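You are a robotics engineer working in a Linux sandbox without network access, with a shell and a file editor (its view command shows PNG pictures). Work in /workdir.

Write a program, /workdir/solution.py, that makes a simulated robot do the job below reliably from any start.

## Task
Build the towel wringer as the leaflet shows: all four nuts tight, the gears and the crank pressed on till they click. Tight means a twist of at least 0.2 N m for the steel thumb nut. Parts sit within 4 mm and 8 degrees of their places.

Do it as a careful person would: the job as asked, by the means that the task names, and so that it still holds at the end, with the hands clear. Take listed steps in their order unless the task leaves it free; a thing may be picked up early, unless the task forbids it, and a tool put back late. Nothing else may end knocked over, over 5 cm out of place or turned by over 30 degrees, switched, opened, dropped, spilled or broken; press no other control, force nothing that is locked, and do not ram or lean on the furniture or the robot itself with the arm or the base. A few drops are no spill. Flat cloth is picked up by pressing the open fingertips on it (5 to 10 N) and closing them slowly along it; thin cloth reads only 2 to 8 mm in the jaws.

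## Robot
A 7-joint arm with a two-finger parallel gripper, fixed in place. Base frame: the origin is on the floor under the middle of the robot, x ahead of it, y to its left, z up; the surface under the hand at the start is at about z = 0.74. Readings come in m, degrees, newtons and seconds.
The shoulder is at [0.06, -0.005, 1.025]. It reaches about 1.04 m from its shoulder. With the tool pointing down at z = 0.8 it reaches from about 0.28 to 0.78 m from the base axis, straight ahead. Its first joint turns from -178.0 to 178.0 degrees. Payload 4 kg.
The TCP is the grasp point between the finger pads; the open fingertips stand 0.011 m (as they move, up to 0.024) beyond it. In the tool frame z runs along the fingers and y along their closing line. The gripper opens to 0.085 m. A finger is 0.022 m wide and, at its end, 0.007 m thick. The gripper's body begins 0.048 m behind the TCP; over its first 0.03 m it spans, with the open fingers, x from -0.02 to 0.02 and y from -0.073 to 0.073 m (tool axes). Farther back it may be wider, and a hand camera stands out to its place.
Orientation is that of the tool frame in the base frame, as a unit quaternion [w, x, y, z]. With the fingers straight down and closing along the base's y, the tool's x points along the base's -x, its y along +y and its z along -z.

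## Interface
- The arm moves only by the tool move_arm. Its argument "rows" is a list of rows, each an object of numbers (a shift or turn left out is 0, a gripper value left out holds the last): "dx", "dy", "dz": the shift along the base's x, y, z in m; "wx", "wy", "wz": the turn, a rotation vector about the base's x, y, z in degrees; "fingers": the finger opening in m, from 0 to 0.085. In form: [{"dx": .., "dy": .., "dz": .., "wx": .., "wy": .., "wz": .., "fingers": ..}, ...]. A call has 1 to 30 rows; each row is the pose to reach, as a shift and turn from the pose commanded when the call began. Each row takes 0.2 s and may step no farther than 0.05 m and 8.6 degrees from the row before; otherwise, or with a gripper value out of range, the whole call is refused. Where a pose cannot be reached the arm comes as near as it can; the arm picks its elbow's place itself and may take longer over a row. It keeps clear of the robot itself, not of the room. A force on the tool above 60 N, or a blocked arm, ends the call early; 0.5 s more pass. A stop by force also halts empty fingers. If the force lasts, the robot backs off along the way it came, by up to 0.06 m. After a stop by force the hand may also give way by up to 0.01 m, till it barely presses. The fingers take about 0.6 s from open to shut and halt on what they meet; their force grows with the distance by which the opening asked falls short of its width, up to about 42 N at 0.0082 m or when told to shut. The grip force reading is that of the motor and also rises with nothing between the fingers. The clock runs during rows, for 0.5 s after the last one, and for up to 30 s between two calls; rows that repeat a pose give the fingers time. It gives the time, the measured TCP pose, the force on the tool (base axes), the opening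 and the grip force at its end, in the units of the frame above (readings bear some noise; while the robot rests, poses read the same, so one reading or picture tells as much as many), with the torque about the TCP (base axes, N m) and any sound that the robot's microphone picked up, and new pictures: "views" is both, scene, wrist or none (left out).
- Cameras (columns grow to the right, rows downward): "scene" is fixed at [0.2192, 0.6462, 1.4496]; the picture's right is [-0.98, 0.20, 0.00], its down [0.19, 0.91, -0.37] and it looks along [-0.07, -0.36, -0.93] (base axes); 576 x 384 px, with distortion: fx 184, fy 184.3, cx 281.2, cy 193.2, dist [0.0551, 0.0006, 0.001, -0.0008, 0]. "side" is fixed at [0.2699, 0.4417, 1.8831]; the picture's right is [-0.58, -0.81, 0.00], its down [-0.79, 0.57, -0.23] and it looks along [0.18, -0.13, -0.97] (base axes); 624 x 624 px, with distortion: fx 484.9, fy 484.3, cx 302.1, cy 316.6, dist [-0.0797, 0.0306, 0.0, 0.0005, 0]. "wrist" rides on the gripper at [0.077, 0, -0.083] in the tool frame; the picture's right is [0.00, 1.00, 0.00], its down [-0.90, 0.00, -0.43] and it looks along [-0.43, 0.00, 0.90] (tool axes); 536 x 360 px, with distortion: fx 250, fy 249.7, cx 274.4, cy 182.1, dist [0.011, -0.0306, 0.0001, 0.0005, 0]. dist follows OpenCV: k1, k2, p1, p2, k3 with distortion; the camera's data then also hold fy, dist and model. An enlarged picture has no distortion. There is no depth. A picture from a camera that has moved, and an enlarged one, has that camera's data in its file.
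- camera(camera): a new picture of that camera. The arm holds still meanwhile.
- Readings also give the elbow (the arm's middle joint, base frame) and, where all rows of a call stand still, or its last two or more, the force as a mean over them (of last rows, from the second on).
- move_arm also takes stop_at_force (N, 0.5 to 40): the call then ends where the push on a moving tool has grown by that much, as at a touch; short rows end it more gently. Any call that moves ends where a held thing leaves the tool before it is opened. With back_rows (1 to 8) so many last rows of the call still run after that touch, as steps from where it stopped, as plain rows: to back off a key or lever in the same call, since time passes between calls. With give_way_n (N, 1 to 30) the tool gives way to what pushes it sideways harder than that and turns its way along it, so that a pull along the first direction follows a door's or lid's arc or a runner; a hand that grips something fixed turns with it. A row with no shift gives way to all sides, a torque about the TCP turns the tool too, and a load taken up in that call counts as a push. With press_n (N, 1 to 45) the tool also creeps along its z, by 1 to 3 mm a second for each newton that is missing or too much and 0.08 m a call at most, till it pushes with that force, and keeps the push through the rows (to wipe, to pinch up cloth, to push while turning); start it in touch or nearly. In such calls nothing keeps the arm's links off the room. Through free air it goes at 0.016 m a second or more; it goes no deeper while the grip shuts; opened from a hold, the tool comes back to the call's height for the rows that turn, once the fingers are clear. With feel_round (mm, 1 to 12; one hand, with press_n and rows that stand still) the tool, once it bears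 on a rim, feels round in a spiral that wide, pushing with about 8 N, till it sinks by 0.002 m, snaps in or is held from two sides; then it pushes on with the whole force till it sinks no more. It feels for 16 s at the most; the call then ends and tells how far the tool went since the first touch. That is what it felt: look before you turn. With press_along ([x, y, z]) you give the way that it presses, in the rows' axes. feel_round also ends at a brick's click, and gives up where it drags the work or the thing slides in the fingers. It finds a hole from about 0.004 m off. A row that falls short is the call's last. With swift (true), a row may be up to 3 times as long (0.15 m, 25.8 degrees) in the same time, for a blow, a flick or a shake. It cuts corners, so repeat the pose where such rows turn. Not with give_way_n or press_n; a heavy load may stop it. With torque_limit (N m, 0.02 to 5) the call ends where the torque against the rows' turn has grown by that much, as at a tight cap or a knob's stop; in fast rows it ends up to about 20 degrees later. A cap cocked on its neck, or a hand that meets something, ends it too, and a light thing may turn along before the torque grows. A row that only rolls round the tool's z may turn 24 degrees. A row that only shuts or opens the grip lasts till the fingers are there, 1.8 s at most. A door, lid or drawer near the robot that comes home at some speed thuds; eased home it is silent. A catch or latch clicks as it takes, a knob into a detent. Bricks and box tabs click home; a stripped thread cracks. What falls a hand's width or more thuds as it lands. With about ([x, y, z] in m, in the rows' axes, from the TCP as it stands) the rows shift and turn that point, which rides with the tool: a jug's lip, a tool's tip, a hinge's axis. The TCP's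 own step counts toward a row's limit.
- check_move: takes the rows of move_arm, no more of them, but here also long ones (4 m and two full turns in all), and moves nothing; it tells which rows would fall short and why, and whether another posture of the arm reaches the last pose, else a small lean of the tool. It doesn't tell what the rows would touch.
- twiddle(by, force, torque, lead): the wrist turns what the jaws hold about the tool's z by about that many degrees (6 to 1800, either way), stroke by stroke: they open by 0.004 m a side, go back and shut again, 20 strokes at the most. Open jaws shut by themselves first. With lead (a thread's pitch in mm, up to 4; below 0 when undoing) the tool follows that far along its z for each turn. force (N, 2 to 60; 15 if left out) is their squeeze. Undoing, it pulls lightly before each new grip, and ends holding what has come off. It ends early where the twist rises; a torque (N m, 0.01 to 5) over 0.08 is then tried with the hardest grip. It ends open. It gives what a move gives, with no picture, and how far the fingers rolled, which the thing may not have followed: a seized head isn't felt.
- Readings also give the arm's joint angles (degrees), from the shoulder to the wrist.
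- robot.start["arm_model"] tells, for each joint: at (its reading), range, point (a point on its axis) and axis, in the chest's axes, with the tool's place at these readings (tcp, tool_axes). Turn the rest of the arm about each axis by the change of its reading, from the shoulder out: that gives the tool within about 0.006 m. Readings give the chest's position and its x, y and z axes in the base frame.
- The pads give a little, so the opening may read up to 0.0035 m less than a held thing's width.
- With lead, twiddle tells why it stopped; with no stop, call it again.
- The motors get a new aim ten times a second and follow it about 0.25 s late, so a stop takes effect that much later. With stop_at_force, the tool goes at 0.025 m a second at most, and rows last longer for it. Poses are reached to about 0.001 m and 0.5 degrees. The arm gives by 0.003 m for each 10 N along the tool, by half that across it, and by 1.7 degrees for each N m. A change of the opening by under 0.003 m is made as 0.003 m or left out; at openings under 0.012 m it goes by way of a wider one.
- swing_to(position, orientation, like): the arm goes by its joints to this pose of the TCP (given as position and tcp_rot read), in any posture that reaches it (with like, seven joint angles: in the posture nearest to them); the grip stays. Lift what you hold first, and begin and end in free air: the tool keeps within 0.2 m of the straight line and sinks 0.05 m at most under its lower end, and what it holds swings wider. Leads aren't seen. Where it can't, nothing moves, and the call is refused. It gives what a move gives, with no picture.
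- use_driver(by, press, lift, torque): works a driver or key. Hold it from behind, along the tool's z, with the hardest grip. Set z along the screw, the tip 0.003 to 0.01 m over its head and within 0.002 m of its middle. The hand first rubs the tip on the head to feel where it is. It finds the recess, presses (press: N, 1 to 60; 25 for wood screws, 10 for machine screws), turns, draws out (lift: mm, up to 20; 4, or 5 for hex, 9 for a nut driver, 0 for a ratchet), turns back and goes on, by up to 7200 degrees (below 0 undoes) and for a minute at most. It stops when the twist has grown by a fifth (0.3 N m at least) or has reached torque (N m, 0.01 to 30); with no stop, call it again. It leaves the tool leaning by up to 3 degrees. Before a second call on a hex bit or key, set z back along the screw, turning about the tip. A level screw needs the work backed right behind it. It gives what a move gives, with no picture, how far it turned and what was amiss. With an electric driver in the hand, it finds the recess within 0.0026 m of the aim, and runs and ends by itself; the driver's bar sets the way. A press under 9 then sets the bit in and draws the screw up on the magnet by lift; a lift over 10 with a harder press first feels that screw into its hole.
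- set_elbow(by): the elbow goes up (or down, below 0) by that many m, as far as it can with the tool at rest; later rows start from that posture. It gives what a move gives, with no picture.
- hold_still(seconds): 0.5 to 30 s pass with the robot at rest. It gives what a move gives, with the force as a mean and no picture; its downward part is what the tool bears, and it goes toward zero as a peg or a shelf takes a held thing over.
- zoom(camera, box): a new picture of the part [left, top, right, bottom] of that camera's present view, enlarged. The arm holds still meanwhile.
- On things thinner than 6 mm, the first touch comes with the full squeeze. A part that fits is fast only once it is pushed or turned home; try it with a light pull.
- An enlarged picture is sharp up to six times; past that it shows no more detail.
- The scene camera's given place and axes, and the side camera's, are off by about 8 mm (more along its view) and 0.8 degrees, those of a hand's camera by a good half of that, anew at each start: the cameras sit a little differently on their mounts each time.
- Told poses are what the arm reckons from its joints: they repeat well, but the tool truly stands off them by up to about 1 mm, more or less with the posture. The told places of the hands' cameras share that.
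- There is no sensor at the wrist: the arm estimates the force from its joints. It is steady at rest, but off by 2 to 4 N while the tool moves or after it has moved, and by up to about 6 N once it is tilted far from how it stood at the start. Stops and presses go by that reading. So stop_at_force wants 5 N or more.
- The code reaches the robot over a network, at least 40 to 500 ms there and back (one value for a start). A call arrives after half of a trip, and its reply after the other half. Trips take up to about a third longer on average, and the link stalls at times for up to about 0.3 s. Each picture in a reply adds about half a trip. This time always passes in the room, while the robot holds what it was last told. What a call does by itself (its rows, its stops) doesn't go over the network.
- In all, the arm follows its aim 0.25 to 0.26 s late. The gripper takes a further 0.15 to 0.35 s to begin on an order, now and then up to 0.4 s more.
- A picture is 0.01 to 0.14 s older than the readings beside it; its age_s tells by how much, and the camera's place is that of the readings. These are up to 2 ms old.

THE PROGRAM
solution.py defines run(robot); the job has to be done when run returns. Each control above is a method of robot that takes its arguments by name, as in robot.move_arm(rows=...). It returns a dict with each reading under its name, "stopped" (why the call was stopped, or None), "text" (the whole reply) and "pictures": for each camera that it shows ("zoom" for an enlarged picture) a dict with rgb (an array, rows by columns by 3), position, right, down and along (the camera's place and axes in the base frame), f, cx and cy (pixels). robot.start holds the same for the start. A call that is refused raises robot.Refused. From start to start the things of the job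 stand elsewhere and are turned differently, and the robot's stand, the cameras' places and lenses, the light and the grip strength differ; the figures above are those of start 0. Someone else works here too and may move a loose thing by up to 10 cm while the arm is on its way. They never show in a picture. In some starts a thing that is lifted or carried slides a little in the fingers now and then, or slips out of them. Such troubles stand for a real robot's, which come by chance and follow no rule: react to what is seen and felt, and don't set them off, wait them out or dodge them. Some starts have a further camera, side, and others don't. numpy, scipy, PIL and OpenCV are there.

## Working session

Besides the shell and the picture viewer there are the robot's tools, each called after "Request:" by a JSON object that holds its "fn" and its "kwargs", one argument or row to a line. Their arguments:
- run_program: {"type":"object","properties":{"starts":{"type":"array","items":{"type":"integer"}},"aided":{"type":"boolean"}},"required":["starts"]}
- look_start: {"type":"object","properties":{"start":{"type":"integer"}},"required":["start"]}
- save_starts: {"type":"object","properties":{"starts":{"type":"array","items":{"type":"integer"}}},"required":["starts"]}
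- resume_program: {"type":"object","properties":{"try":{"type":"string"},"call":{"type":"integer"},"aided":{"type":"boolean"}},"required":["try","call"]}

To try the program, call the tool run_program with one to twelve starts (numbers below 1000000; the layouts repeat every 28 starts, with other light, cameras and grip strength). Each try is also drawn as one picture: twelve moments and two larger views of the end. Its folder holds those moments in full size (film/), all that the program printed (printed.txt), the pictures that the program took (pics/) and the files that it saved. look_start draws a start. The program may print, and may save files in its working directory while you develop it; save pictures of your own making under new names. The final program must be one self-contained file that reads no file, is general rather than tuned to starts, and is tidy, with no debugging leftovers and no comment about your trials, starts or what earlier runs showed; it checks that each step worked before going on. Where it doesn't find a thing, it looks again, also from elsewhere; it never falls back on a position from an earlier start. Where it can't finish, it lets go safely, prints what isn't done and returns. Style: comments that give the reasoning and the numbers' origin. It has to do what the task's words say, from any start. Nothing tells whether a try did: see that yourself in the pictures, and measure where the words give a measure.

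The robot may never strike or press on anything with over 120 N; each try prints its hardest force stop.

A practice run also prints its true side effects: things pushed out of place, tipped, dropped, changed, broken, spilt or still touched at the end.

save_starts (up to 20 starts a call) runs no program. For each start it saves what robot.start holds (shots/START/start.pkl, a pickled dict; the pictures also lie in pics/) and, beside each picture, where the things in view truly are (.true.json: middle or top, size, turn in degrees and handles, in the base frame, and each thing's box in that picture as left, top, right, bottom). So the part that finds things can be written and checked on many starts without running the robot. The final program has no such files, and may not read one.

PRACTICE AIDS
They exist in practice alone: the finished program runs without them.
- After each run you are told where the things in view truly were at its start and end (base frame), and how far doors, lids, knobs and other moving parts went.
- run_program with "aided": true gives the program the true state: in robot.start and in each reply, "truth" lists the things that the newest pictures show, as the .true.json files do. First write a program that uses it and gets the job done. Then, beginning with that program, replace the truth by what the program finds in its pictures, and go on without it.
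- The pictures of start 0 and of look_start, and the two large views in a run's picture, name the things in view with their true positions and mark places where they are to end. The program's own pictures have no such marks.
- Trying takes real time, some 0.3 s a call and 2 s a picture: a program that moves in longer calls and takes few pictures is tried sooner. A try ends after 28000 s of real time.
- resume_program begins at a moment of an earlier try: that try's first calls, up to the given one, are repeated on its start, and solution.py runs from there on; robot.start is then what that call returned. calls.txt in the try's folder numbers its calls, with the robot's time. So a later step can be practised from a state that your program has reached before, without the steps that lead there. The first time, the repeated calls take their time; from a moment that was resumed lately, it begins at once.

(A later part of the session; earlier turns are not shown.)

```bash
cd /workdir; cat > ls_truth.py <<'E'
import json,glob,pickle,sys
for s in range(40):
    d=pickle.load(open(f'shots/{s}/start.pkl','rb'))
    T={}
    for f in glob.glob(f'shots/{s}/pics/*.true.json'):
        for t in json.load(open(f))['things']:
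            T[(t['name'],tuple(t.get('centre',t.get('top',[]))))]=t
    print('==',s,d['position'],d['chest position'],list(d['pictures']),[ (k,v['rgb'].shape,v['f'],v['position']) for k,v in d['pictures'].items()])
    if s<4 or s==28:
        for k in sorted(T): print('  ',{a:b for a,b in T[k].items() if a!='box'})
E
python ls_truth.py; python -c "
import numpy,scipy,cv2,PIL;print(numpy.__version__,scipy.__version__,cv2.__version__,PIL.__version__)"; python -c "help('modules')" 2>/dev/null | tail -80
```

```text
== 0 [0.4198, -0.1797, 1.1067] [-0.0001, -0.0001, 1.0247] ['scene', 'wrist', 'side'] [('scene', (384, 576, 3), 184.0, array([0.2192, 0.6462, 1.4496])), ('wrist', (360, 536, 3), 250.0, array([ 0.3427, -0.1809,  1.1909])), ('side', (624, 624, 3), 484.9, array([0.2699, 0.4417, 1.8831]))]
   {'name': 'bearing block', 'centre': [0.567, -0.268, 0.753], 'size': [0.023, 0.034, 0.026], 'yaw': 157.0, 'tilt': 0, 'foot_top_z': [0.74, 0.766]}
   {'name': 'bearing block', 'centre': [0.7, 0.202, 0.753], 'size': [0.023, 0.034, 0.026], 'yaw': -109.0, 'tilt': 0, 'foot_top_z': [0.74, 0.766]}
   {'name': 'bridge', 'centre': [0.665, -0.05, 0.762], 'size': [0.228, 0.08, 0.008], 'yaw': -90.0, 'tilt': 0, 'foot_top_z': [0.758, 0.766]}
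   {'name': 'coil spring', 'centre': [0.44, -0.183, 0.753], 'size': [0.018, 0.018, 0.026], 'yaw': 49.0, 'tilt': 0, 'foot_top_z': [0.74, 0.766]}
   {'name': 'coil spring', 'centre': [0.813, 0.032, 0.753], 'size': [0.018, 0.018, 0.026], 'yaw': -100.0, 'tilt': 0, 'foot_top_z': [0.74, 0.766]}
   {'name': 'drip pan', 'centre': [0.367, 0.27, 0.751], 'size': [0.16, 0.055, 0.022], 'yaw': -93.0, 'tilt': 0, 'foot_top_z': [0.74, 0.762]}
   {'name': 'feed board', 'centre': [0.581, 0.591, 0.762], 'size': [0.226, 0.044, 0.008], 'yaw': -93.0, 'tilt': 0, 'foot_top_z': [0.758, 0.766]}
   {'name': 'feed board', 'centre': [0.657, 0.587, 0.762], 'size': [0.226, 0.044, 0.008], 'yaw': -93.0, 'tilt': 0, 'foot_top_z': [0.758, 0.766]}
   {'name': 'lower roller', 'centre': [0.4, 0.602, 0.768], 'size': [0.044, 0.044, 0.258], 'yaw': 167.0, 'tilt': 90, 'foot_top_z': [0.745, 0.79]}
   {'name': 'pressure saddle', 'centre': [0.469, -0.231, 0.752], 'size': [0.023, 0.034, 0.024], 'yaw': -8.0, 'tilt': 0, 'foot_top_z': [0.74, 0.764]}
   {'name': 'pressure saddle', 'centre': [0.545, -0.018, 0.752], 'size': [0.023, 0.034, 0.024], 'yaw': -16.0, 'tilt': 0, 'foot_top_z': [0.74, 0.764]}
   {'name': 'steel thumb nut', 'centre': [0.411, 0.021, 0.747], 'size': [0.026, 0.026, 0.015], 'yaw': 117.0, 'tilt': 0, 'foot_top_z': [0.74, 0.755]}
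   {'name': 'steel thumb nut', 'centre': [0.46, -0.055, 0.747], 'size': [0.026, 0.026, 0.015], 'yaw': 31.0, 'tilt': 0, 'foot_top_z': [0.74, 0.755]}
   {'name': 'steel thumb nut', 'centre': [0.724, 0.028, 0.747], 'size': [0.026, 0.026, 0.015], 'yaw': 6.0, 'tilt': 0, 'foot_top_z': [0.74, 0.755]}
   {'name': 'upper roller', 'centre': [0.48, 0.591, 0.768], 'size': [0.044, 0.044, 0.238], 'yaw': 166.0, 'tilt': 90, 'foot_top_z': [0.745, 0.79]}
   {'name': 'wringer frame', 'centre': [0.519, 0.271, 0.841], 'size': [0.25, 0.17, 0.202], 'yaw': -86.0, 'tilt': 0, 'foot_top_z': [0.74, 0.942]}
== 1 [0.3878, 0.2465, 1.0918] [0.0001, 0.0002, 1.0249] ['scene', 'wrist', 'side'] [('scene', (384, 576, 3), 244.3, array([0.2266, 0.4977, 1.2915])), ('wrist', (360, 536, 3), 250.0, array([0.3113, 0.246 , 1.1761])), ('side', (624, 624, 3), 661.4, array([ 0.1305, -0.1108,  2.233 ]))]
   {'name': 'bearing block', 'centre': [0.447, -0.086, 0.753], 'size': [0.023, 0.034, 0.026], 'yaw': 38.0, 'tilt': 0, 'foot_top_z': [0.74, 0.766]}
   {'name': 'bearing block', 'centre': [0.525, -0.164, 0.753], 'size': [0.023, 0.034, 0.026], 'yaw': -99.0, 'tilt': 0, 'foot_top_z': [0.74, 0.766]}
   {'name': 'bridge', 'centre': [0.675, -0.105, 0.762], 'size': [0.228, 0.08, 0.008], 'yaw': -86.0, 'tilt': 0, 'foot_top_z': [0.758, 0.766]}
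   {'name': 'coil spring', 'centre': [0.36, -0.095, 0.753], 'size': [0.018, 0.018, 0.026], 'yaw': 146.0, 'tilt': 0, 'foot_top_z': [0.74, 0.766]}
   {'name': 'coil spring', 'centre': [0.505, 0.118, 0.753], 'size': [0.018, 0.018, 0.026], 'yaw': 175.0, 'tilt': 0, 'foot_top_z': [0.74, 0.766]}
   {'name': 'drip pan', 'centre': [0.443, 0.13, 0.751], 'size': [0.16, 0.055, 0.022], 'yaw': 92.0, 'tilt': 0, 'foot_top_z': [0.74, 0.762]}
   {'name': 'feed board', 'centre': [0.656, 0.473, 0.762], 'size': [0.226, 0.044, 0.008], 'yaw': -72.0, 'tilt': 0, 'foot_top_z': [0.758, 0.766]}
   {'name': 'feed board', 'centre': [0.728, 0.497, 0.762], 'size': [0.226, 0.044, 0.008], 'yaw': -72.0, 'tilt': 0, 'foot_top_z': [0.758, 0.766]}
   {'name': 'lower roller', 'centre': [0.436, 0.471, 0.768], 'size': [0.044, 0.044, 0.258], 'yaw': -177.0, 'tilt': 90, 'foot_top_z': [0.745, 0.79]}
   {'name': 'pressure saddle', 'centre': [0.544, -0.209, 0.752], 'size': [0.023, 0.034, 0.024], 'yaw': -74.0, 'tilt': 0, 'foot_top_z': [0.74, 0.764]}
   {'name': 'pressure saddle', 'centre': [0.718, -0.266, 0.752], 'size': [0.023, 0.034, 0.024], 'yaw': -69.0, 'tilt': 0, 'foot_top_z': [0.74, 0.764]}
   {'name': 'steel thumb nut', 'centre': [0.496, -0.019, 0.747], 'size': [0.026, 0.026, 0.015], 'yaw': -152.0, 'tilt': 0, 'foot_top_z': [0.74, 0.755]}
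   {'name': 'steel thumb nut', 'centre': [0.509, -0.086, 0.747], 'size': [0.026, 0.026, 0.015], 'yaw': -120.0, 'tilt': 0, 'foot_top_z': [0.74, 0.755]}
   {'name': 'steel thumb nut', 'centre': [0.558, -0.016, 0.747], 'size': [0.026, 0.026, 0.015], 'yaw': -68.0, 'tilt': 0, 'foot_top_z': [0.74, 0.755]}
   {'name': 'upper roller', 'centre': [0.516, 0.483, 0.768], 'size': [0.044, 0.044, 0.238], 'yaw': -178.0, 'tilt': 90, 'foot_top_z': [0.745, 0.79]}
   {'name': 'wringer frame', 'centre': [0.653, 0.197, 0.841], 'size': [0.25, 0.17, 0.202], 'yaw': -100.0, 'tilt': 0, 'foot_top_z': [0.74, 0.942]}
== 2 [0.3268, 0.3233, 1.0336] [0.0, -0.0, 1.0248] ['scene', 'wrist', 'side'] [('scene', (384, 576, 3), 226.3, array([0.3985, 0.6476, 1.4493])), ('wrist', (360, 536, 3), 250.0, array([0.2501, 0.323 , 1.1176])), ('side', (624, 624, 3), 519.4, array([0.5085, 0.6179, 1.8845]))]
   {'name': 'bearing block', 'centre': [0.399, 0.415, 0.753], 'size': [0.023, 0.034, 0.026], 'yaw': -123.0, 'tilt': 0, 'foot_top_z': [0.74, 0.766]}
   {'name': 'bearing block', 'centre': [0.718, 0.194, 0.753], 'size': [0.023, 0.034, 0.026], 'yaw': -61.0, 'tilt': 0, 'foot_top_z': [0.74, 0.766]}
   {'name': 'bridge', 'centre': [0.6, 0.456, 0.762], 'size': [0.228, 0.08, 0.008], 'yaw': -53.0, 'tilt': 0, 'foot_top_z': [0.758, 0.766]}
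   {'name': 'coil spring', 'centre': [0.307, 0.256, 0.753], 'size': [0.018, 0.018, 0.026], 'yaw': -116.0, 'tilt': 0, 'foot_top_z': [0.74, 0.766]}
   {'name': 'coil spring', 'centre': [0.5, 0.386, 0.753], 'size': [0.018, 0.018, 0.026], 'yaw': -23.0, 'tilt': 0, 'foot_top_z': [0.74, 0.766]}
   {'name': 'drip pan', 'centre': [0.199, 0.414, 0.751], 'size': [0.16, 0.055, 0.022], 'yaw': 160.0, 'tilt': 0, 'foot_top_z': [0.74, 0.762]}
   {'name': 'feed board', 'centre': [0.138, 0.823, 0.762], 'size': [0.226, 0.044, 0.008], 'yaw': -63.0, 'tilt': 0, 'foot_top_z': [0.758, 0.766]}
   {'name': 'feed board', 'centre': [0.206, 0.857, 0.762], 'size': [0.226, 0.044, 0.008], 'yaw': -63.0, 'tilt': 0, 'foot_top_z': [0.758, 0.766]}
   {'name': 'lower roller', 'centre': [-0.004, 0.651, 0.768], 'size': [0.044, 0.044, 0.258], 'yaw': -146.0, 'tilt': 90, 'foot_top_z': [0.745, 0.79]}
   {'name': 'pressure saddle', 'centre': [0.559, 0.214, 0.752], 'size': [0.023, 0.034, 0.024], 'yaw': -8.0, 'tilt': 0, 'foot_top_z': [0.74, 0.764]}
   {'name': 'pressure saddle', 'centre': [0.78, 0.331, 0.752], 'size': [0.023, 0.034, 0.024], 'yaw': 167.0, 'tilt': 0, 'foot_top_z': [0.74, 0.764]}
   {'name': 'steel thumb nut', 'centre': [0.426, 0.63, 0.747], 'size': [0.026, 0.026, 0.015], 'yaw': 48.0, 'tilt': 0, 'foot_top_z': [0.74, 0.755]}
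   {'name': 'steel thumb nut', 'centre': [0.469, 0.428, 0.747], 'size': [0.026, 0.026, 0.015], 'yaw': -69.0, 'tilt': 0, 'foot_top_z': [0.74, 0.755]}
   {'name': 'steel thumb nut', 'centre': [0.6, 0.274, 0.747], 'size': [0.026, 0.026, 0.015], 'yaw': -35.0, 'tilt': 0, 'foot_top_z': [0.74, 0.755]}
   {'name': 'upper roller', 'centre': [0.058, 0.702, 0.768], 'size': [0.044, 0.044, 0.238], 'yaw': -147.0, 'tilt': 90, 'foot_top_z': [0.745, 0.79]}
   {'name': 'wringer frame', 'centre': [0.301, 0.555, 0.841], 'size': [0.25, 0.17, 0.202], 'yaw': -45.0, 'tilt': 0, 'foot_top_z': [0.74, 0.942]}
== 3 [0.458, -0.0383, 1.0975] [-0.0002, -0.0001, 1.0247] ['scene', 'wrist', 'side'] [('scene', (384, 576, 3), 204.3, array([0.2183, 0.6408, 1.4545])), ('wrist', (360, 536, 3), 250.0, array([ 0.3813, -0.0391,  1.1816])), ('side', (624, 624, 3), 556.9, array([ 0.228 , -0.2531,  1.9229]))]
   {'name': 'bearing block', 'centre': [0.417, -0.392, 0.753], 'size': [0.023, 0.034, 0.026], 'yaw': 55.0, 'tilt': 0, 'foot_top_z': [0.74, 0.766]}
   {'name': 'bearing block', 'centre': [0.657, -0.472, 0.753], 'size': [0.023, 0.034, 0.026], 'yaw': 62.0, 'tilt': 0, 'foot_top_z': [0.74, 0.766]}
   {'name': 'bridge', 'centre': [0.47, -0.535, 0.762], 'size': [0.228, 0.08, 0.008], 'yaw': -116.0, 'tilt': 0, 'foot_top_z': [0.758, 0.766]}
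   {'name': 'coil spring', 'centre': [0.268, -0.53, 0.753], 'size': [0.018, 0.018, 0.026], 'yaw': 114.0, 'tilt': 0, 'foot_top_z': [0.74, 0.766]}
   {'name': 'coil spring', 'centre': [0.614, -0.435, 0.753], 'size': [0.018, 0.018, 0.026], 'yaw': 0.0, 'tilt': 0, 'foot_top_z': [0.74, 0.766]}
   {'name': 'drip pan', 'centre': [0.444, -0.145, 0.751], 'size': [0.16, 0.055, 0.022], 'yaw': 63.0, 'tilt': 0, 'foot_top_z': [0.74, 0.762]}
   {'name': 'feed board', 'centre': [0.89, -0.04, 0.762], 'size': [0.226, 0.044, 0.008], 'yaw': -111.0, 'tilt': 0, 'foot_top_z': [0.758, 0.766]}
   {'name': 'feed board', 'centre': [0.961, -0.066, 0.762], 'size': [0.226, 0.044, 0.008], 'yaw': -111.0, 'tilt': 0, 'foot_top_z': [0.758, 0.766]}
   {'name': 'lower roller', 'centre': [0.698, 0.117, 0.768], 'size': [0.044, 0.044, 0.258], 'yaw': 135.0, 'tilt': 90, 'foot_top_z': [0.745, 0.79]}
   {'name': 'pressure saddle', 'centre': [0.356, -0.268, 0.752], 'size': [0.023, 0.034, 0.024], 'yaw': -144.0, 'tilt': 0, 'foot_top_z': [0.74, 0.764]}
   {'name': 'pressure saddle', 'centre': [0.478, -0.356, 0.752], 'size': [0.023, 0.034, 0.024], 'yaw': 35.0, 'tilt': 0, 'foot_top_z': [0.74, 0.764]}
   {'name': 'steel thumb nut', 'centre': [0.305, -0.468, 0.747], 'size': [0.026, 0.026, 0.015], 'yaw': 179.0, 'tilt': 0, 'foot_top_z': [0.74, 0.755]}
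   {'name': 'steel thumb nut', 'centre': [0.318, -0.689, 0.747], 'size': [0.026, 0.026, 0.015], 'yaw': 121.0, 'tilt': 0, 'foot_top_z': [0.74, 0.755]}
   {'name': 'steel thumb nut', 'centre': [0.455, -0.264, 0.747], 'size': [0.026, 0.026, 0.015], 'yaw': 103.0, 'tilt': 0, 'foot_top_z': [0.74, 0.755]}
   {'name': 'upper roller', 'centre': [0.761, 0.067, 0.768], 'size': [0.044, 0.044, 0.238], 'yaw': 135.0, 'tilt': 90, 'foot_top_z': [0.745, 0.79]}
   {'name': 'wringer frame', 'centre': [0.662, -0.239, 0.841], 'size': [0.25, 0.17, 0.202], 'yaw': 148.0, 'tilt': 0, 'foot_top_z': [0.74, 0.942]}
== 4 [0.379, -0.2384, 1.1221] [-0.0001, -0.0, 1.0247] ['scene', 'wrist', 'side'] [('scene', (384, 576, 3), 278.1, array([0.2249, 0.6438, 1.4525])), ('wrist', (360, 536, 3), 250.0, array([ 0.3022, -0.2392,  1.2066])), ('side', (624, 624, 3), 515.3, array([ 0.6303, -0.2108,  1.9368]))]
== 5 [0.4668, 0.2786, 1.0204] [0.0, -0.0, 1.0247] ['scene', 'wrist', 'side'] [('scene', (384, 576, 3), 184.0, array([0.053 , 0.5004, 1.2893])), ('wrist', (360, 536, 3), 250.0, array([0.3902, 0.2776, 1.1046])), ('side', (624, 624, 3), 656.0, array([0.363 , 0.1462, 2.2579]))]
== 6 [0.2821, 0.2496, 1.1211] [0.0, 0.0001, 1.0248] ['scene', 'wrist', 'side'] [('scene', (384, 576, 3), 188.4, array([0.0513, 0.6458, 1.4498])), ('wrist', (360, 536, 3), 250.0, array([0.2053, 0.249 , 1.2054])), ('side', (624, 624, 3), 557.5, array([0.3504, 0.1205, 1.8599]))]
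== 7 [0.4081, -0.2786, 1.1091] [-0.0, 0.0002, 1.0246] ['scene', 'wrist', 'side'] [('scene', (384, 576, 3), 263.4, array([0.0579, 0.646 , 1.2937])), ('wrist', (360, 536, 3), 250.0, array([ 0.3315, -0.2793,  1.1933])), ('side', (624, 624, 3), 536.6, array([0.2168, 0.1622, 1.8932]))]
== 8 [0.4877, -0.1052, 1.0473] [0.0, -0.0001, 1.0248] ['scene', 'wrist', 'side'] [('scene', (384, 576, 3), 206.2, array([0.0586, 0.6486, 1.2935])), ('wrist', (360, 536, 3), 250.0, array([ 0.4111, -0.1058,  1.1317])), ('side', (624, 624, 3), 570.5, array([0.0824, 0.3528, 1.8568]))]
== 9 [0.4327, 0.0967, 1.1225] [-0.0, 0.0001, 1.0248] ['scene', 'wrist', 'side'] [('scene', (384, 576, 3), 184.0, array([0.2227, 0.647 , 1.4497])), ('wrist', (360, 536, 3), 250.0, array([0.356 , 0.0957, 1.2066])), ('side', (624, 624, 3), 489.7, array([-0.0299,  0.3527,  1.8775]))]
== 10 [0.5188, -0.0893, 1.0234] [0.0, -0.0, 1.0247] ['scene', 'wrist', 'side'] [('scene', (384, 576, 3), 262.3, array([0.056 , 0.4978, 1.4511])), ('wrist', (360, 536, 3), 250.0, array([ 0.4422, -0.0898,  1.1077])), ('side', (624, 624, 3), 563.0, array([0.2423, 0.4696, 1.8918]))]
== 11 [0.4348, -0.1492, 1.1143] [-0.0, -0.0001, 1.0247] ['scene', 'wrist', 'side'] [('scene', (384, 576, 3), 225.4, array([0.2212, 0.6435, 1.4512])), ('wrist', (360, 536, 3), 250.0, array([ 0.3582, -0.1496,  1.1984])), ('side', (624, 624, 3), 524.2, array([0.4097, 0.2905, 1.9236]))]
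== 12 [0.2137, 0.4186, 1.0774] [-0.0, 0.0, 1.0248] ['scene', 'wrist', 'side'] [('scene', (384, 576, 3), 229.5, array([0.2212, 0.6482, 1.4491])), ('wrist', (360, 536, 3), 250.0, array([0.1373, 0.4181, 1.1621])), ('side', (624, 624, 3), 712.1, array([ 0.3279, -0.0287,  2.2082]))]
== 13 [0.4207, 0.1869, 1.089] [0.0, -0.0, 1.0248] ['scene', 'wrist', 'side'] [('scene', (384, 576, 3), 199.0, array([0.2237, 0.6473, 1.4499])), ('wrist', (360, 536, 3), 250.0, array([0.344 , 0.1864, 1.1732])), ('side', (624, 624, 3), 538.9, array([ 0.4909, -0.0438,  1.8494]))]
== 14 [0.4043, -0.2194, 1.1001] [-0.0002, -0.0001, 1.0248] ['scene', 'wrist', 'side'] [('scene', (384, 576, 3), 281.4, array([0.0566, 0.497 , 1.4518])), ('wrist', (360, 536, 3), 250.0, array([ 0.3275, -0.2202,  1.1844])), ('side', (624, 624, 3), 517.5, array([0.2072, 0.214 , 1.8932]))]
== 15 [0.3451, 0.29, 1.0521] [0.0001, -0.0, 1.0248] ['scene', 'wrist', 'side'] [('scene', (384, 576, 3), 252.9, array([0.3981, 0.6465, 1.4496])), ('wrist', (360, 536, 3), 250.0, array([0.2688, 0.2893, 1.1366])), ('side', (624, 624, 3), 574.2, array([0.402 , 0.0633, 1.8629]))]
== 16 [0.5005, -0.1044, 1.0839] [0.0001, 0.0, 1.0248] ['scene', 'wrist', 'side'] [('scene', (384, 576, 3), 200.7, array([0.2229, 0.4955, 1.4503])), ('wrist', (360, 536, 3), 250.0, array([ 0.4236, -0.105 ,  1.1684])), ('side', (624, 624, 3), 495.3, array([0.3442, 0.3186, 1.9522]))]
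== 17 [0.4933, 0.0042, 1.0693] [-0.0, 0.0003, 1.025] ['scene', 'wrist', 'side'] [('scene', (384, 576, 3), 194.0, array([ 0.2276, -0.4972,  1.4527])), ('wrist', (360, 536, 3), 250.0, array([0.4166, 0.0035, 1.1534])), ('side', (624, 624, 3), 631.9, array([ 0.5706, -0.1326,  2.279 ]))]
== 18 [0.4645, 0.0611, 1.0645] [0.0001, -0.0, 1.0248] ['scene', 'wrist', 'side'] [('scene', (384, 576, 3), 187.4, array([0.4045, 0.4971, 1.2904])), ('wrist', (360, 536, 3), 250.0, array([0.3878, 0.0605, 1.1488])), ('side', (624, 624, 3), 584.7, array([ 0.3334, -0.1779,  1.8236]))]
== 19 [0.3797, -0.2591, 1.1221] [0.0, -0.0001, 1.0247] ['scene', 'wrist', 'side'] [('scene', (384, 576, 3), 235.6, array([ 0.057 , -0.4965,  1.4523])), ('wrist', (360, 536, 3), 250.0, array([ 0.3028, -0.2595,  1.2066])), ('side', (624, 624, 3), 538.1, array([0.2602, 0.2856, 1.8954]))]
== 20 [0.2819, 0.356, 1.0503] [0.0001, 0.0, 1.0247] ['scene', 'wrist', 'side'] [('scene', (384, 576, 3), 184.0, array([0.4016, 0.5012, 1.4491])), ('wrist', (360, 536, 3), 250.0, array([0.2052, 0.3553, 1.1345])), ('side', (624, 624, 3), 478.0, array([0.2673, 0.0416, 1.853 ]))]
== 21 [0.3639, 0.3535, 1.0322] [-0.0001, -0.0, 1.0249] ['scene', 'wrist', 'side'] [('scene', (384, 576, 3), 184.0, array([0.0525, 0.5009, 1.2892])), ('wrist', (360, 536, 3), 250.0, array([0.2872, 0.3527, 1.1166])), ('side', (624, 624, 3), 718.0, array([ 0.1647, -0.1251,  2.1441]))]
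== 22 [0.4323, -0.1551, 1.0514] [-0.0, -0.0, 1.0249] ['scene', 'wrist', 'side'] [('scene', (384, 576, 3), 283.6, array([0.0575, 0.6471, 1.4526])), ('wrist', (360, 536, 3), 250.0, array([ 0.3555, -0.1564,  1.1356])), ('side', (624, 624, 3), 705.1, array([0.1972, 0.5135, 2.1595]))]
== 23 [0.4516, -0.088, 1.0508] [-0.0001, -0.0, 1.0248] ['scene', 'wrist', 'side'] [('scene', (384, 576, 3), 257.5, array([0.0562, 0.4976, 1.4513])), ('wrist', (360, 536, 3), 250.0, array([ 0.3749, -0.0886,  1.135 ])), ('side', (624, 624, 3), 616.0, array([0.7457, 0.0576, 2.2492]))]
== 24 [0.5432, -0.0124, 1.0154] [-0.0001, 0.0001, 1.0248] ['scene', 'wrist', 'side'] [('scene', (384, 576, 3), 245.1, array([0.3993, 0.6447, 1.4503])), ('wrist', (360, 536, 3), 250.0, array([ 0.4665, -0.0129,  1.1   ])), ('side', (624, 624, 3), 749.3, array([0.0947, 0.4531, 2.1726]))]
== 25 [0.4813, 0.252, 1.0119] [0.0001, -0.0001, 1.0247] ['scene', 'wrist', 'side'] [('scene', (384, 576, 3), 217.3, array([0.0577, 0.4996, 1.2923])), ('wrist', (360, 536, 3), 250.0, array([0.4046, 0.2516, 1.096 ])), ('side', (624, 624, 3), 524.5, array([0.3196, 0.1596, 1.9339]))]
== 26 [0.4183, -0.0646, 1.0699] [0.0002, 0.0001, 1.0249] ['scene', 'wrist', 'side'] [('scene', (384, 576, 3), 255.1, array([ 0.2257, -0.4951,  1.292 ])), ('wrist', (360, 536, 3), 250.0, array([ 0.3425, -0.065 ,  1.1532])), ('side', (624, 624, 3), 691.4, array([-0.042 ,  0.0035,  2.1956]))]
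== 27 [0.2484, 0.3458, 1.0553] [-0.0001, -0.0001, 1.0248] ['scene', 'wrist', 'side'] [('scene', (384, 576, 3), 220.1, array([0.4014, 0.6453, 1.2901])), ('wrist', (360, 536, 3), 250.0, array([0.1714, 0.3455, 1.1395])), ('side', (624, 624, 3), 507.0, array([0.216 , 0.0433, 1.9324]))]
== 28 [0.2587, 0.3556, 1.0875] [-0.0001, -0.0, 1.0249] ['scene', 'wrist', 'side'] [('scene', (384, 576, 3), 184.0, array([0.4016, 0.6468, 1.2895])), ('wrist', (360, 536, 3), 250.0, array([0.1819, 0.355 , 1.1718])), ('side', (624, 624, 3), 587.4, array([ 0.2893, -0.0116,  1.8869]))]
   {'name': 'bearing block', 'centre': [0.567, -0.268, 0.753], 'size': [0.023, 0.034, 0.026], 'yaw': 157.0, 'tilt': 0, 'foot_top_z': [0.74, 0.766]}
   {'name': 'bearing block', 'centre': [0.7, 0.202, 0.753], 'size': [0.023, 0.034, 0.026], 'yaw': -109.0, 'tilt': 0, 'foot_top_z': [0.74, 0.766]}
   {'name': 'bridge', 'centre': [0.665, -0.05, 0.762], 'size': [0.228, 0.08, 0.008], 'yaw': -90.0, 'tilt': 0, 'foot_top_z': [0.758, 0.766]}
   {'name': 'coil spring', 'centre': [0.44, -0.183, 0.753], 'size': [0.018, 0.018, 0.026], 'yaw': 49.0, 'tilt': 0, 'foot_top_z': [0.74, 0.766]}
   {'name': 'coil spring', 'centre': [0.813, 0.032, 0.753], 'size': [0.018, 0.018, 0.026], 'yaw': -100.0, 'tilt': 0, 'foot_top_z': [0.74, 0.766]}
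   {'name': 'drip pan', 'centre': [0.367, 0.27, 0.751], 'size': [0.16, 0.055, 0.022], 'yaw': -93.0, 'tilt': 0, 'foot_top_z': [0.74, 0.762]}
   {'name': 'feed board', 'centre': [0.581, 0.591, 0.762], 'size': [0.226, 0.044, 0.008], 'yaw': -93.0, 'tilt': 0, 'foot_top_z': [0.758, 0.766]}
   {'name': 'feed board', 'centre': [0.657, 0.587, 0.762], 'size': [0.226, 0.044, 0.008], 'yaw': -93.0, 'tilt': 0, 'foot_top_z': [0.758, 0.766]}
   {'name': 'lower roller', 'centre': [0.4, 0.602, 0.768], 'size': [0.044, 0.044, 0.258], 'yaw': 167.0, 'tilt': 90, 'foot_top_z': [0.745, 0.79]}
   {'name': 'pressure saddle', 'centre': [0.469, -0.231, 0.752], 'size': [0.023, 0.034, 0.024], 'yaw': -8.0, 'tilt': 0, 'foot_top_z': [0.74, 0.764]}
   {'name': 'pressure saddle', 'centre': [0.545, -0.018, 0.752], 'size': [0.023, 0.034, 0.024], 'yaw': -16.0, 'tilt': 0, 'foot_top_z': [0.74, 0.764]}
   {'name': 'steel thumb nut', 'centre': [0.411, 0.021, 0.747], 'size': [0.026, 0.026, 0.015], 'yaw': 117.0, 'tilt': 0, 'foot_top_z': [0.74, 0.755]}
   {'name': 'steel thumb nut', 'centre': [0.46, -0.055, 0.747], 'size': [0.026, 0.026, 0.015], 'yaw': 31.0, 'tilt': 0, 'foot_top_z': [0.74, 0.755]}
   {'name': 'steel thumb nut', 'centre': [0.724, 0.028, 0.747], 'size': [0.026, 0.026, 0.015], 'yaw': 6.0, 'tilt': 0, 'foot_top_z': [0.74, 0.755]}
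   {'name': 'upper roller', 'centre': [0.48, 0.591, 0.768], 'size': [0.044, 0.044, 0.238], 'yaw': 166.0, 'tilt': 90, 'foot_top_z': [0.745, 0.79]}
   {'name': 'wringer frame', 'centre': [0.519, 0.271, 0.841], 'size': [0.25, 0.17, 0.202], 'yaw': -86.0, 'tilt': 0, 'foot_top_z': [0.74, 0.942]}
== 29 [0.3901, 0.1646, 1.0405] [0.0002, 0.0, 1.0248] ['scene', 'wrist', 'side'] [('scene', (384, 576, 3), 222.8, array([ 0.0538, -0.4928,  1.2927])), ('wrist', (360, 536, 3), 250.0, array([0.3136, 0.164 , 1.1245])), ('side', (624, 624, 3), 512.5, array([ 0.2856, -0.0032,  1.922 ]))]
== 30 [0.3194, 0.3299, 1.0905] [0.0001, 0.0001, 1.0249] ['scene', 'wrist', 'side'] [('scene', (384, 576, 3), 184.0, array([0.4014, 0.6477, 1.4492])), ('wrist', (360, 536, 3), 250.0, array([0.2426, 0.3293, 1.1747])), ('side', (624, 624, 3), 524.6, array([0.4399, 0.6052, 1.899 ]))]
== 31 [0.2552, -0.3826, 1.0137] [0.0, -0.0001, 1.0248] ['scene', 'wrist', 'side'] [('scene', (384, 576, 3), 261.9, array([0.2214, 0.4934, 1.4512])), ('wrist', (360, 536, 3), 250.0, array([ 0.1787, -0.3835,  1.0981])), ('side', (624, 624, 3), 710.8, array([0.5113, 0.2339, 2.2504]))]
== 32 [0.4599, 0.0075, 1.0662] [0.0, 0.0001, 1.0249] ['scene', 'wrist', 'side'] [('scene', (384, 576, 3), 220.5, array([0.2266, 0.4963, 1.4522])), ('wrist', (360, 536, 3), 250.0, array([0.3833, 0.0067, 1.1505])), ('side', (624, 624, 3), 551.4, array([ 0.1612, -0.3308,  1.8711]))]
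== 33 [0.4893, -0.0059, 1.0741] [0.0001, 0.0001, 1.0248] ['scene', 'wrist', 'side'] [('scene', (384, 576, 3), 184.0, array([0.4014, 0.646 , 1.4497])), ('wrist', (360, 536, 3), 250.0, array([ 0.4125, -0.0066,  1.1587])), ('side', (624, 624, 3), 483.0, array([0.1944, 0.2066, 1.9041]))]
== 34 [0.2174, 0.307, 1.1217] [-0.0, 0.0001, 1.0247] ['scene', 'wrist', 'side'] [('scene', (384, 576, 3), 198.4, array([0.0516, 0.6465, 1.4496])), ('wrist', (360, 536, 3), 250.0, array([0.1409, 0.306 , 1.206 ])), ('side', (624, 624, 3), 505.6, array([0.2834, 0.3092, 1.9046]))]
== 35 [0.4361, 0.3238, 1.0545] [-0.0001, -0.0001, 1.0248] ['scene', 'wrist', 'side'] [('scene', (384, 576, 3), 272.8, array([ 0.0559, -0.4935,  1.2937])), ('wrist', (360, 536, 3), 250.0, array([0.3596, 0.3231, 1.1389])), ('side', (624, 624, 3), 611.1, array([ 0.3034, -0.199 ,  1.8619]))]
== 36 [0.2405, 0.345, 1.0387] [-0.0001, 0.0, 1.0246] ['scene', 'wrist', 'side'] [('scene', (384, 576, 3), 218.9, array([0.3985, 0.4979, 1.4492])), ('wrist', (360, 536, 3), 250.0, array([0.1639, 0.3446, 1.1232])), ('side', (624, 624, 3), 541.4, array([0.2576, 0.2423, 1.9152]))]
== 37 [0.4363, 0.1448, 1.0678] [-0.0, -0.0001, 1.0248] ['scene', 'wrist', 'side'] [('scene', (384, 576, 3), 271.1, array([0.3978, 0.4976, 1.4494])), ('wrist', (360, 536, 3), 250.0, array([0.3598, 0.1441, 1.1522])), ('side', (624, 624, 3), 535.4, array([-0.0679,  0.2455,  1.8554]))]
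== 38 [0.4217, 0.1844, 1.1206] [0.0001, -0.0001, 1.0247] ['scene', 'wrist', 'side'] [('scene', (384, 576, 3), 263.1, array([0.057 , 0.497 , 1.4521])), ('wrist', (360, 536, 3), 250.0, array([0.3447, 0.1836, 1.2049])), ('side', (624, 624, 3), 690.3, array([0.6131, 0.0232, 2.3007]))]
== 39 [0.4237, 0.1791, 1.1095] [0.0001, 0.0001, 1.0247] ['scene', 'wrist', 'side'] [('scene', (384, 576, 3), 292.3, array([ 0.3997, -0.4927,  1.4519])), ('wrist', (360, 536, 3), 250.0, array([0.3469, 0.1786, 1.1934])), ('side', (624, 624, 3), 550.9, array([0.2775, 0.4716, 1.8605]))]
2.3.5 1.16.1 4.12.0 12.3.0
__hello__           _struct             fsspec              runpy
__phello__          _suggestions        ftplib              sched
_abc                _symtable           functools           scipy
_aix_support        _sysconfig          gc                  secrets
_android_support    _sysconfigdata__linux_x86_64-linux-gnu genericpath         select
_apple_support      _testbuffer         getopt              selectors
_ast                _testcapi           getpass             shelve
_asyncio            _testclinic         gettext             shlex
_bisect             _testclinic_limited glfw                shutil
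_blake2             _testexternalinspection glob                signal
_bz2                _testimportmultiple graphlib            site
_codecs             _testinternalcapi   grp                 smtplib
_codecs_cn          _testlimitedcapi    gzip                socket
_codecs_hk          _testmultiphase     hashlib             socketserver
_codecs_iso2022     _testsinglephase    heapq               sqlite3
_codecs_jp          _thread             hmac                sre_compile
_codecs_kr          _threading_local    html                sre_constants
_codecs_tw          _tokenize           http                sre_parse
_collections        _tracemalloc        idlelib             ssl
_collections_abc    _typing             imaplib             stat
_colorize           _uuid               importlib           statistics
_compat_pickle      _warnings           importlib_resources string
_compression        _weakref            inspect             stringprep
_contextvars        _weakrefset         io                  struct
_csv                _xxtestfuzz         ipaddress           subprocess
_ctypes             _zoneinfo           itertools           symtable
_ctypes_test        abc                 json                sys
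_curses             absl                keyword             sysconfig
_curses_panel       antigravity         linecache           syslog
_datetime           argparse            locale              tabnanny
_dbm                array               logging             tarfile
_decimal            ast                 ls_truth            tempfile
_elementtree        asyncio             lzma                termios
_functools          atexit              mailbox             test
_gdbm               base64              marshal             textwrap
_hashlib            bdb                 math                this
_heapq              binascii            mimetypes           threading
_imp                bisect              mmap                time
_interpchannels     builtins            modulefinder        timeit
_interpqueues       bz2                 mujoco              tkinter
_interpreters       cProfile            multiprocessing     token
_io                 calendar            netrc               tokenize
_ios_support        cmath               ntpath              tomllib
_json               cmd                 nturl2path          trace
_locale             code                numbers             traceback
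_lsprof             codecs              numpy               tracemalloc
_lzma               codeop              opcode              tty
_markupbase         collections         operator            turtle
_md5                colorsys            optparse            turtledemo
_multibytecodec     compileall          os                  types
_multiprocessing    concurrent          pathlib             typing
_opcode             configparser        pdb                 typing_extensions
_opcode_metadata    contextlib          pickle              unicodedata
_operator           contextvars         pickletools         unittest
_osx_support        copy                pkgutil             urllib
_pickle             copyreg             platform            uuid
_posixshmem         csv                 plistlib            venv
_posixsubprocess    ctypes              poplib              warnings
_py_abc             curses              posix               wave
_pydatetime         cv2                 posixpath           weakref
_pydecimal          dataclasses         pprint              webbrowser
_pyio               datetime            profile             wsgiref
_pylong             dbm                 pstats              xml
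_pyrepl             decimal             pty                 xmlrpc
_queue              difflib             pwd                 xxlimited
_random             dis                 py_compile          xxlimited_35
_sha1               doctest             pyclbr              xxsubtype
_sha2               email               pydoc               zipapp
_sha3               encodings           pydoc_data          zipfile
_signal             ensurepip           pyexpat             zipimport
_sitebuiltins       enum                queue               zipp
_socket             errno               quopri              zlib
_sqlite3            etils               random              zoneinfo
_sre                faulthandler        re                  
_ssl                fcntl               readline            
_stat               filecmp             reprlib             

Enter any module name to get more help.  Or, type "modules spam" to search
for modules whose name or summary contain the string "spam".
```

```bash
cd /workdir; cat > solution.py <<'E'
import numpy as np
def run(robot):
    for box in ([75,85,290,300],[75,140,185,250],[150,85,260,195],[110,180,220,290],[180,130,290,240],[230,230,400,400],[310,130,490,310],[100,290,280,470]):
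        r=robot.zoom(camera='side',box=box)
        print(r['text'], {k:(v if k!='rgb' else v.shape) for k,v in r['pictures']['zoom'].items()})
E
```

```text
(no output)
```

Request:
{"fn": "run_program", "kwargs": {
  "starts": [0],
  "aided": true
}}

```text
start 0: the program ran to its end; ended at 4 s after 8 calls; force stops 0; side effects: none; picture: runs/003_start0/film.png
truly, at the start (base frame, m): wringer frame middle [0.519, 0.271, 0.841], turned -86.0 degrees; drip pan middle [0.367, 0.27, 0.751], turned -93.0 degrees; bearing block middle [0.7, 0.202, 0.753], turned -109.0 degrees; pressure saddle middle [0.469, -0.231, 0.752], turned -8.0 degrees; coil spring middle [0.813, 0.032, 0.753], turned -100.0 degrees; bearing block middle [0.567, -0.268, 0.753], turned 157.0 degrees; pressure saddle middle [0.545, -0.018, 0.752], turned -16.0 degrees; coil spring middle [0.44, -0.183, 0.753], turned 49.0 degrees; lower roller middle [0.4, 0.602, 0.768], turned 167.0 degrees; upper roller middle [0.48, 0.591, 0.768], turned 166.0 degrees; feed board middle [0.581, 0.591, 0.762], turned -93.0 degrees; feed board middle [0.657, 0.587, 0.762], turned -93.0 degrees; bridge middle [0.665, -0.05, 0.762], turned -90.0 degrees; steel thumb nut middle [0.46, -0.055, 0.747], turned 31.0 degrees; steel thumb nut middle [0.724, 0.028, 0.747], turned 6.0 degrees; steel thumb nut middle [0.411, 0.021, 0.747], turned 117.0 degrees
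truly, at the end (base frame, m): wringer frame middle [0.519, 0.271, 0.841], turned -86.0 degrees; drip pan middle [0.367, 0.27, 0.751], turned -93.0 degrees; bearing block middle [0.7, 0.202, 0.753], turned -109.0 degrees; pressure saddle middle [0.469, -0.231, 0.752], turned -8.0 degrees; coil spring middle [0.813, 0.032, 0.753], turned -100.0 degrees; bearing block middle [0.567, -0.268, 0.753], turned 157.0 degrees; pressure saddle middle [0.545, -0.018, 0.752], turned -16.0 degrees; coil spring middle [0.44, -0.183, 0.753], turned 49.0 degrees; lower roller middle [0.4, 0.602, 0.768], turned 167.0 degrees; upper roller middle [0.48, 0.591, 0.768], turned 166.0 degrees; feed board middle [0.581, 0.591, 0.762], turned -93.0 degrees; feed board middle [0.657, 0.587, 0.762], turned -93.0 degrees; bridge middle [0.665, -0.05, 0.762], turned -90.0 degrees; steel thumb nut middle [0.46, -0.055, 0.747], turned 31.0 degrees; steel thumb nut middle [0.724, 0.028, 0.747], turned 6.0 degrees; steel thumb nut middle [0.411, 0.021, 0.747], turned 117.0 degrees
2.80 times; it has an f, cx and cy of its own {'position': array([0.2699, 0.4417, 1.8831]), 'right': array([-0.582 , -0.8132,  0.    ]), 'down': array([-0.7919,  0.5668, -0.2271]), 'along': array([ 0.1847, -0.1322, -0.9739]), 'f': 1358.3, 'cx': 657.4, 'cy': 670.5, 'age_s': 0.035, 'rgb': (624, 624, 3)}
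5.41 times; it has an f, cx and cy of its own {'position': array([0.2699, 0.4417, 1.8831]), 'right': array([-0.582 , -0.8132,  0.    ]), 'down': array([-0.7919,  0.5668, -0.2271]), 'along': array([ 0.1847, -0.1322, -0.9739]), 'f': 2624.1, 'cx': 1261.9, 'cy': 984.4, 'age_s': 0.034, 'rgb': (624, 624, 3)}
5.42 times; it has an f, cx and cy of its own {'position': array([0.2699, 0.4417, 1.8831]), 'right': array([-0.582 , -0.8132,  0.    ]), 'down': array([-0.7919,  0.5668, -0.2271]), 'along': array([ 0.1847, -0.1322, -0.9739]), 'f': 2628.0, 'cx': 849.4, 'cy': 1287.7, 'age_s': 0.043, 'rgb': (624, 624, 3)}
5.51 times; it has an f, cx and cy of its own {'position': array([0.2699, 0.4417, 1.8831]), 'right': array([-0.582 , -0.8132,  0.    ]), 'down': array([-0.7919,  0.5668, -0.2271]), 'along': array([ 0.1847, -0.1322, -0.9739]), 'f': 2670.1, 'cx': 1077.3, 'cy': 768.8, 'age_s': 0.052, 'rgb': (624, 624, 3)}
5.52 times; it has an f, cx and cy of its own {'position': array([0.2699, 0.4417, 1.8831]), 'right': array([-0.582 , -0.8132,  0.    ]), 'down': array([-0.7919,  0.5668, -0.2271]), 'along': array([ 0.1847, -0.1322, -0.9739]), 'f': 2676.2, 'cx': 688.2, 'cy': 1047.8, 'age_s': 0.051, 'rgb': (624, 624, 3)}
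3.65 times; it has an f, cx and cy of its own {'position': array([0.2699, 0.4417, 1.8831]), 'right': array([-0.582 , -0.8132,  0.    ]), 'down': array([-0.7919,  0.5668, -0.2271]), 'along': array([ 0.1847, -0.1322, -0.9739]), 'f': 1768.0, 'cx': 264.5, 'cy': 317.7, 'age_s': 0.027, 'rgb': (624, 624, 3)}
3.39 times; it has an f, cx and cy of its own {'position': array([0.2699, 0.4417, 1.8831]), 'right': array([-0.582 , -0.8132,  0.    ]), 'down': array([-0.7919,  0.5668, -0.2271]), 'along': array([ 0.1847, -0.1322, -0.9739]), 'f': 1642.1, 'cx': -26.5, 'cy': 646.4, 'age_s': 0.023, 'rgb': (624, 624, 3)}
3.38 times; it has an f, cx and cy of its own {'position': array([0.2699, 0.4417, 1.8831]), 'right': array([-0.582 , -0.8132,  0.    ]), 'down': array([-0.7919,  0.5668, -0.2271]), 'along': array([ 0.1847, -0.1322, -0.9739]), 'f': 1641.3, 'cx': 698.7, 'cy': 92.2, 'age_s': 0.033, 'rgb': (624, 624, 3)}
```

```bash
cd /workdir; ls -R runs/003_start0
```

```text
runs/003_start0:
calls.txt
film
film.png
pics
printed.txt
solution.py

runs/003_start0/film:
00_0s.png
01_0s.png
02_0s.png
03_0s.png
04_0s.png
05_0s.png
06_4s.png
07_4s.png
08_4s.png
09_4s.png
10_4s.png
11_4s.png

runs/003_start0/pics:
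000_scene.json
000_scene.png
000_side.json
000_side.png
000_wrist.json
000_wrist.png
001_zoom.json
001_zoom.png
002_zoom.json
002_zoom.png
003_zoom.json
003_zoom.png
004_zoom.json
004_zoom.png
005_zoom.json
005_zoom.png
006_zoom.json
006_zoom.png
007_zoom.json
007_zoom.png
008_zoom.json
008_zoom.png
```

View /workdir/runs/003_start0/film.png

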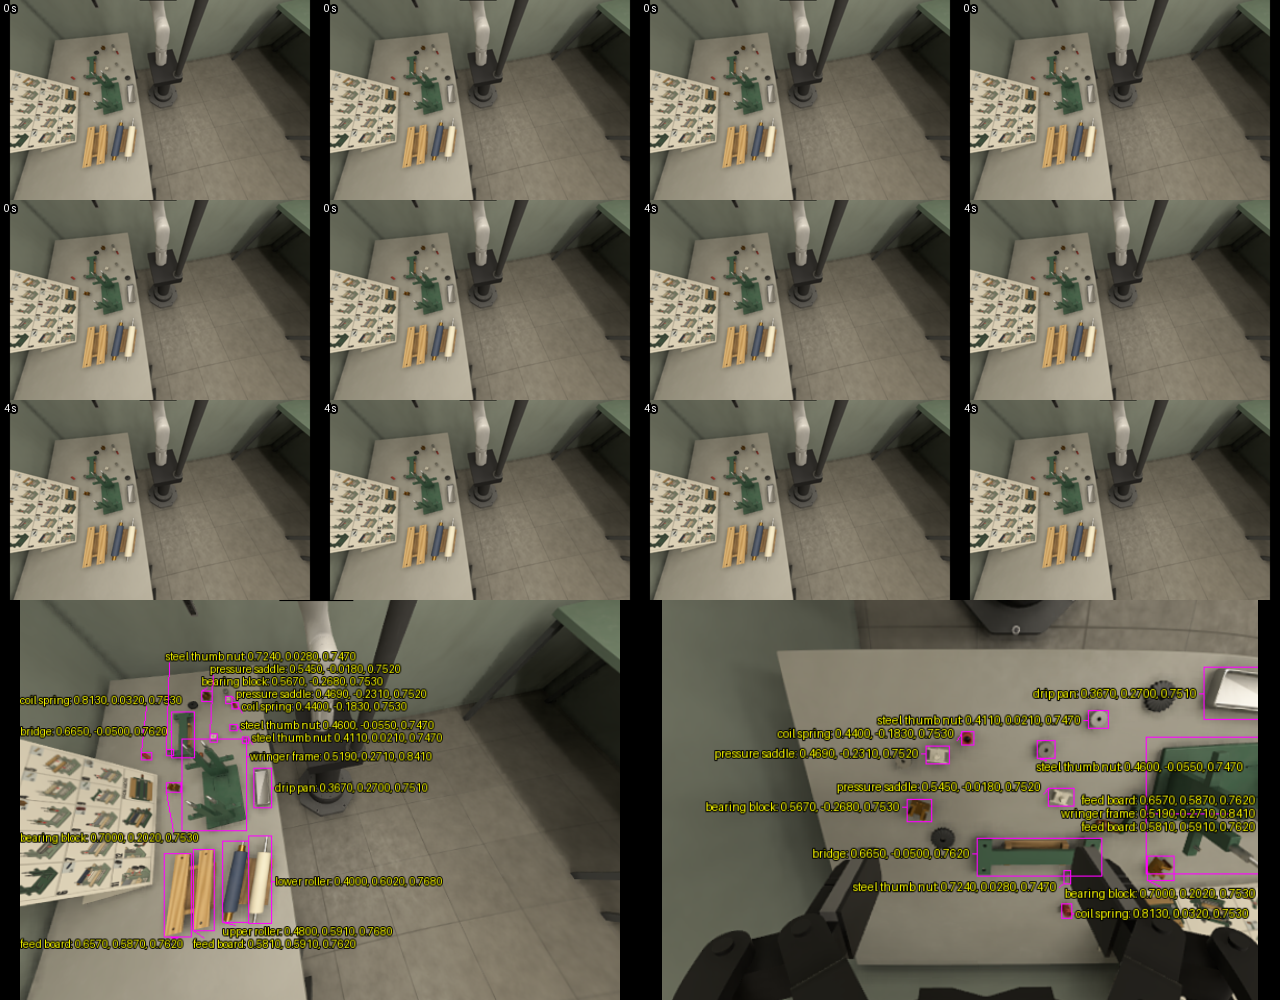

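```bash
cd /workdir; cat > mont.py <<'E'
import sys
from PIL import Image, ImageDraw
# usage: mont.py out cols scale files...
out=sys.argv[1]; cols=int(sys.argv[2]); sc=float(sys.argv[3]); fs=sys.argv[4:]
ims=[Image.open(f).convert('RGB') for f in fs]
ims=[i.resize((int(i.width*sc),int(i.height*sc)),Image.LANCZOS) for i in ims]
w=max(i.width for i in ims);h=max(i.height for i in ims)
M=Image.new('RGB',(w*cols,h*((len(ims)+cols-1)//cols)))
for k,i in enumerate(ims):
    ImageDraw.Draw(i).text((2,2),'/'.join(fs[k].split('/')[-3:]),fill=(255,255,0))
    M.paste(i,(k%cols*w,k//cols*h))
M.save(out)
E
python mont.py m.png 2 1 runs/003_start0/pics/00[1678]_zoom.png
```

```text
(no output)
```

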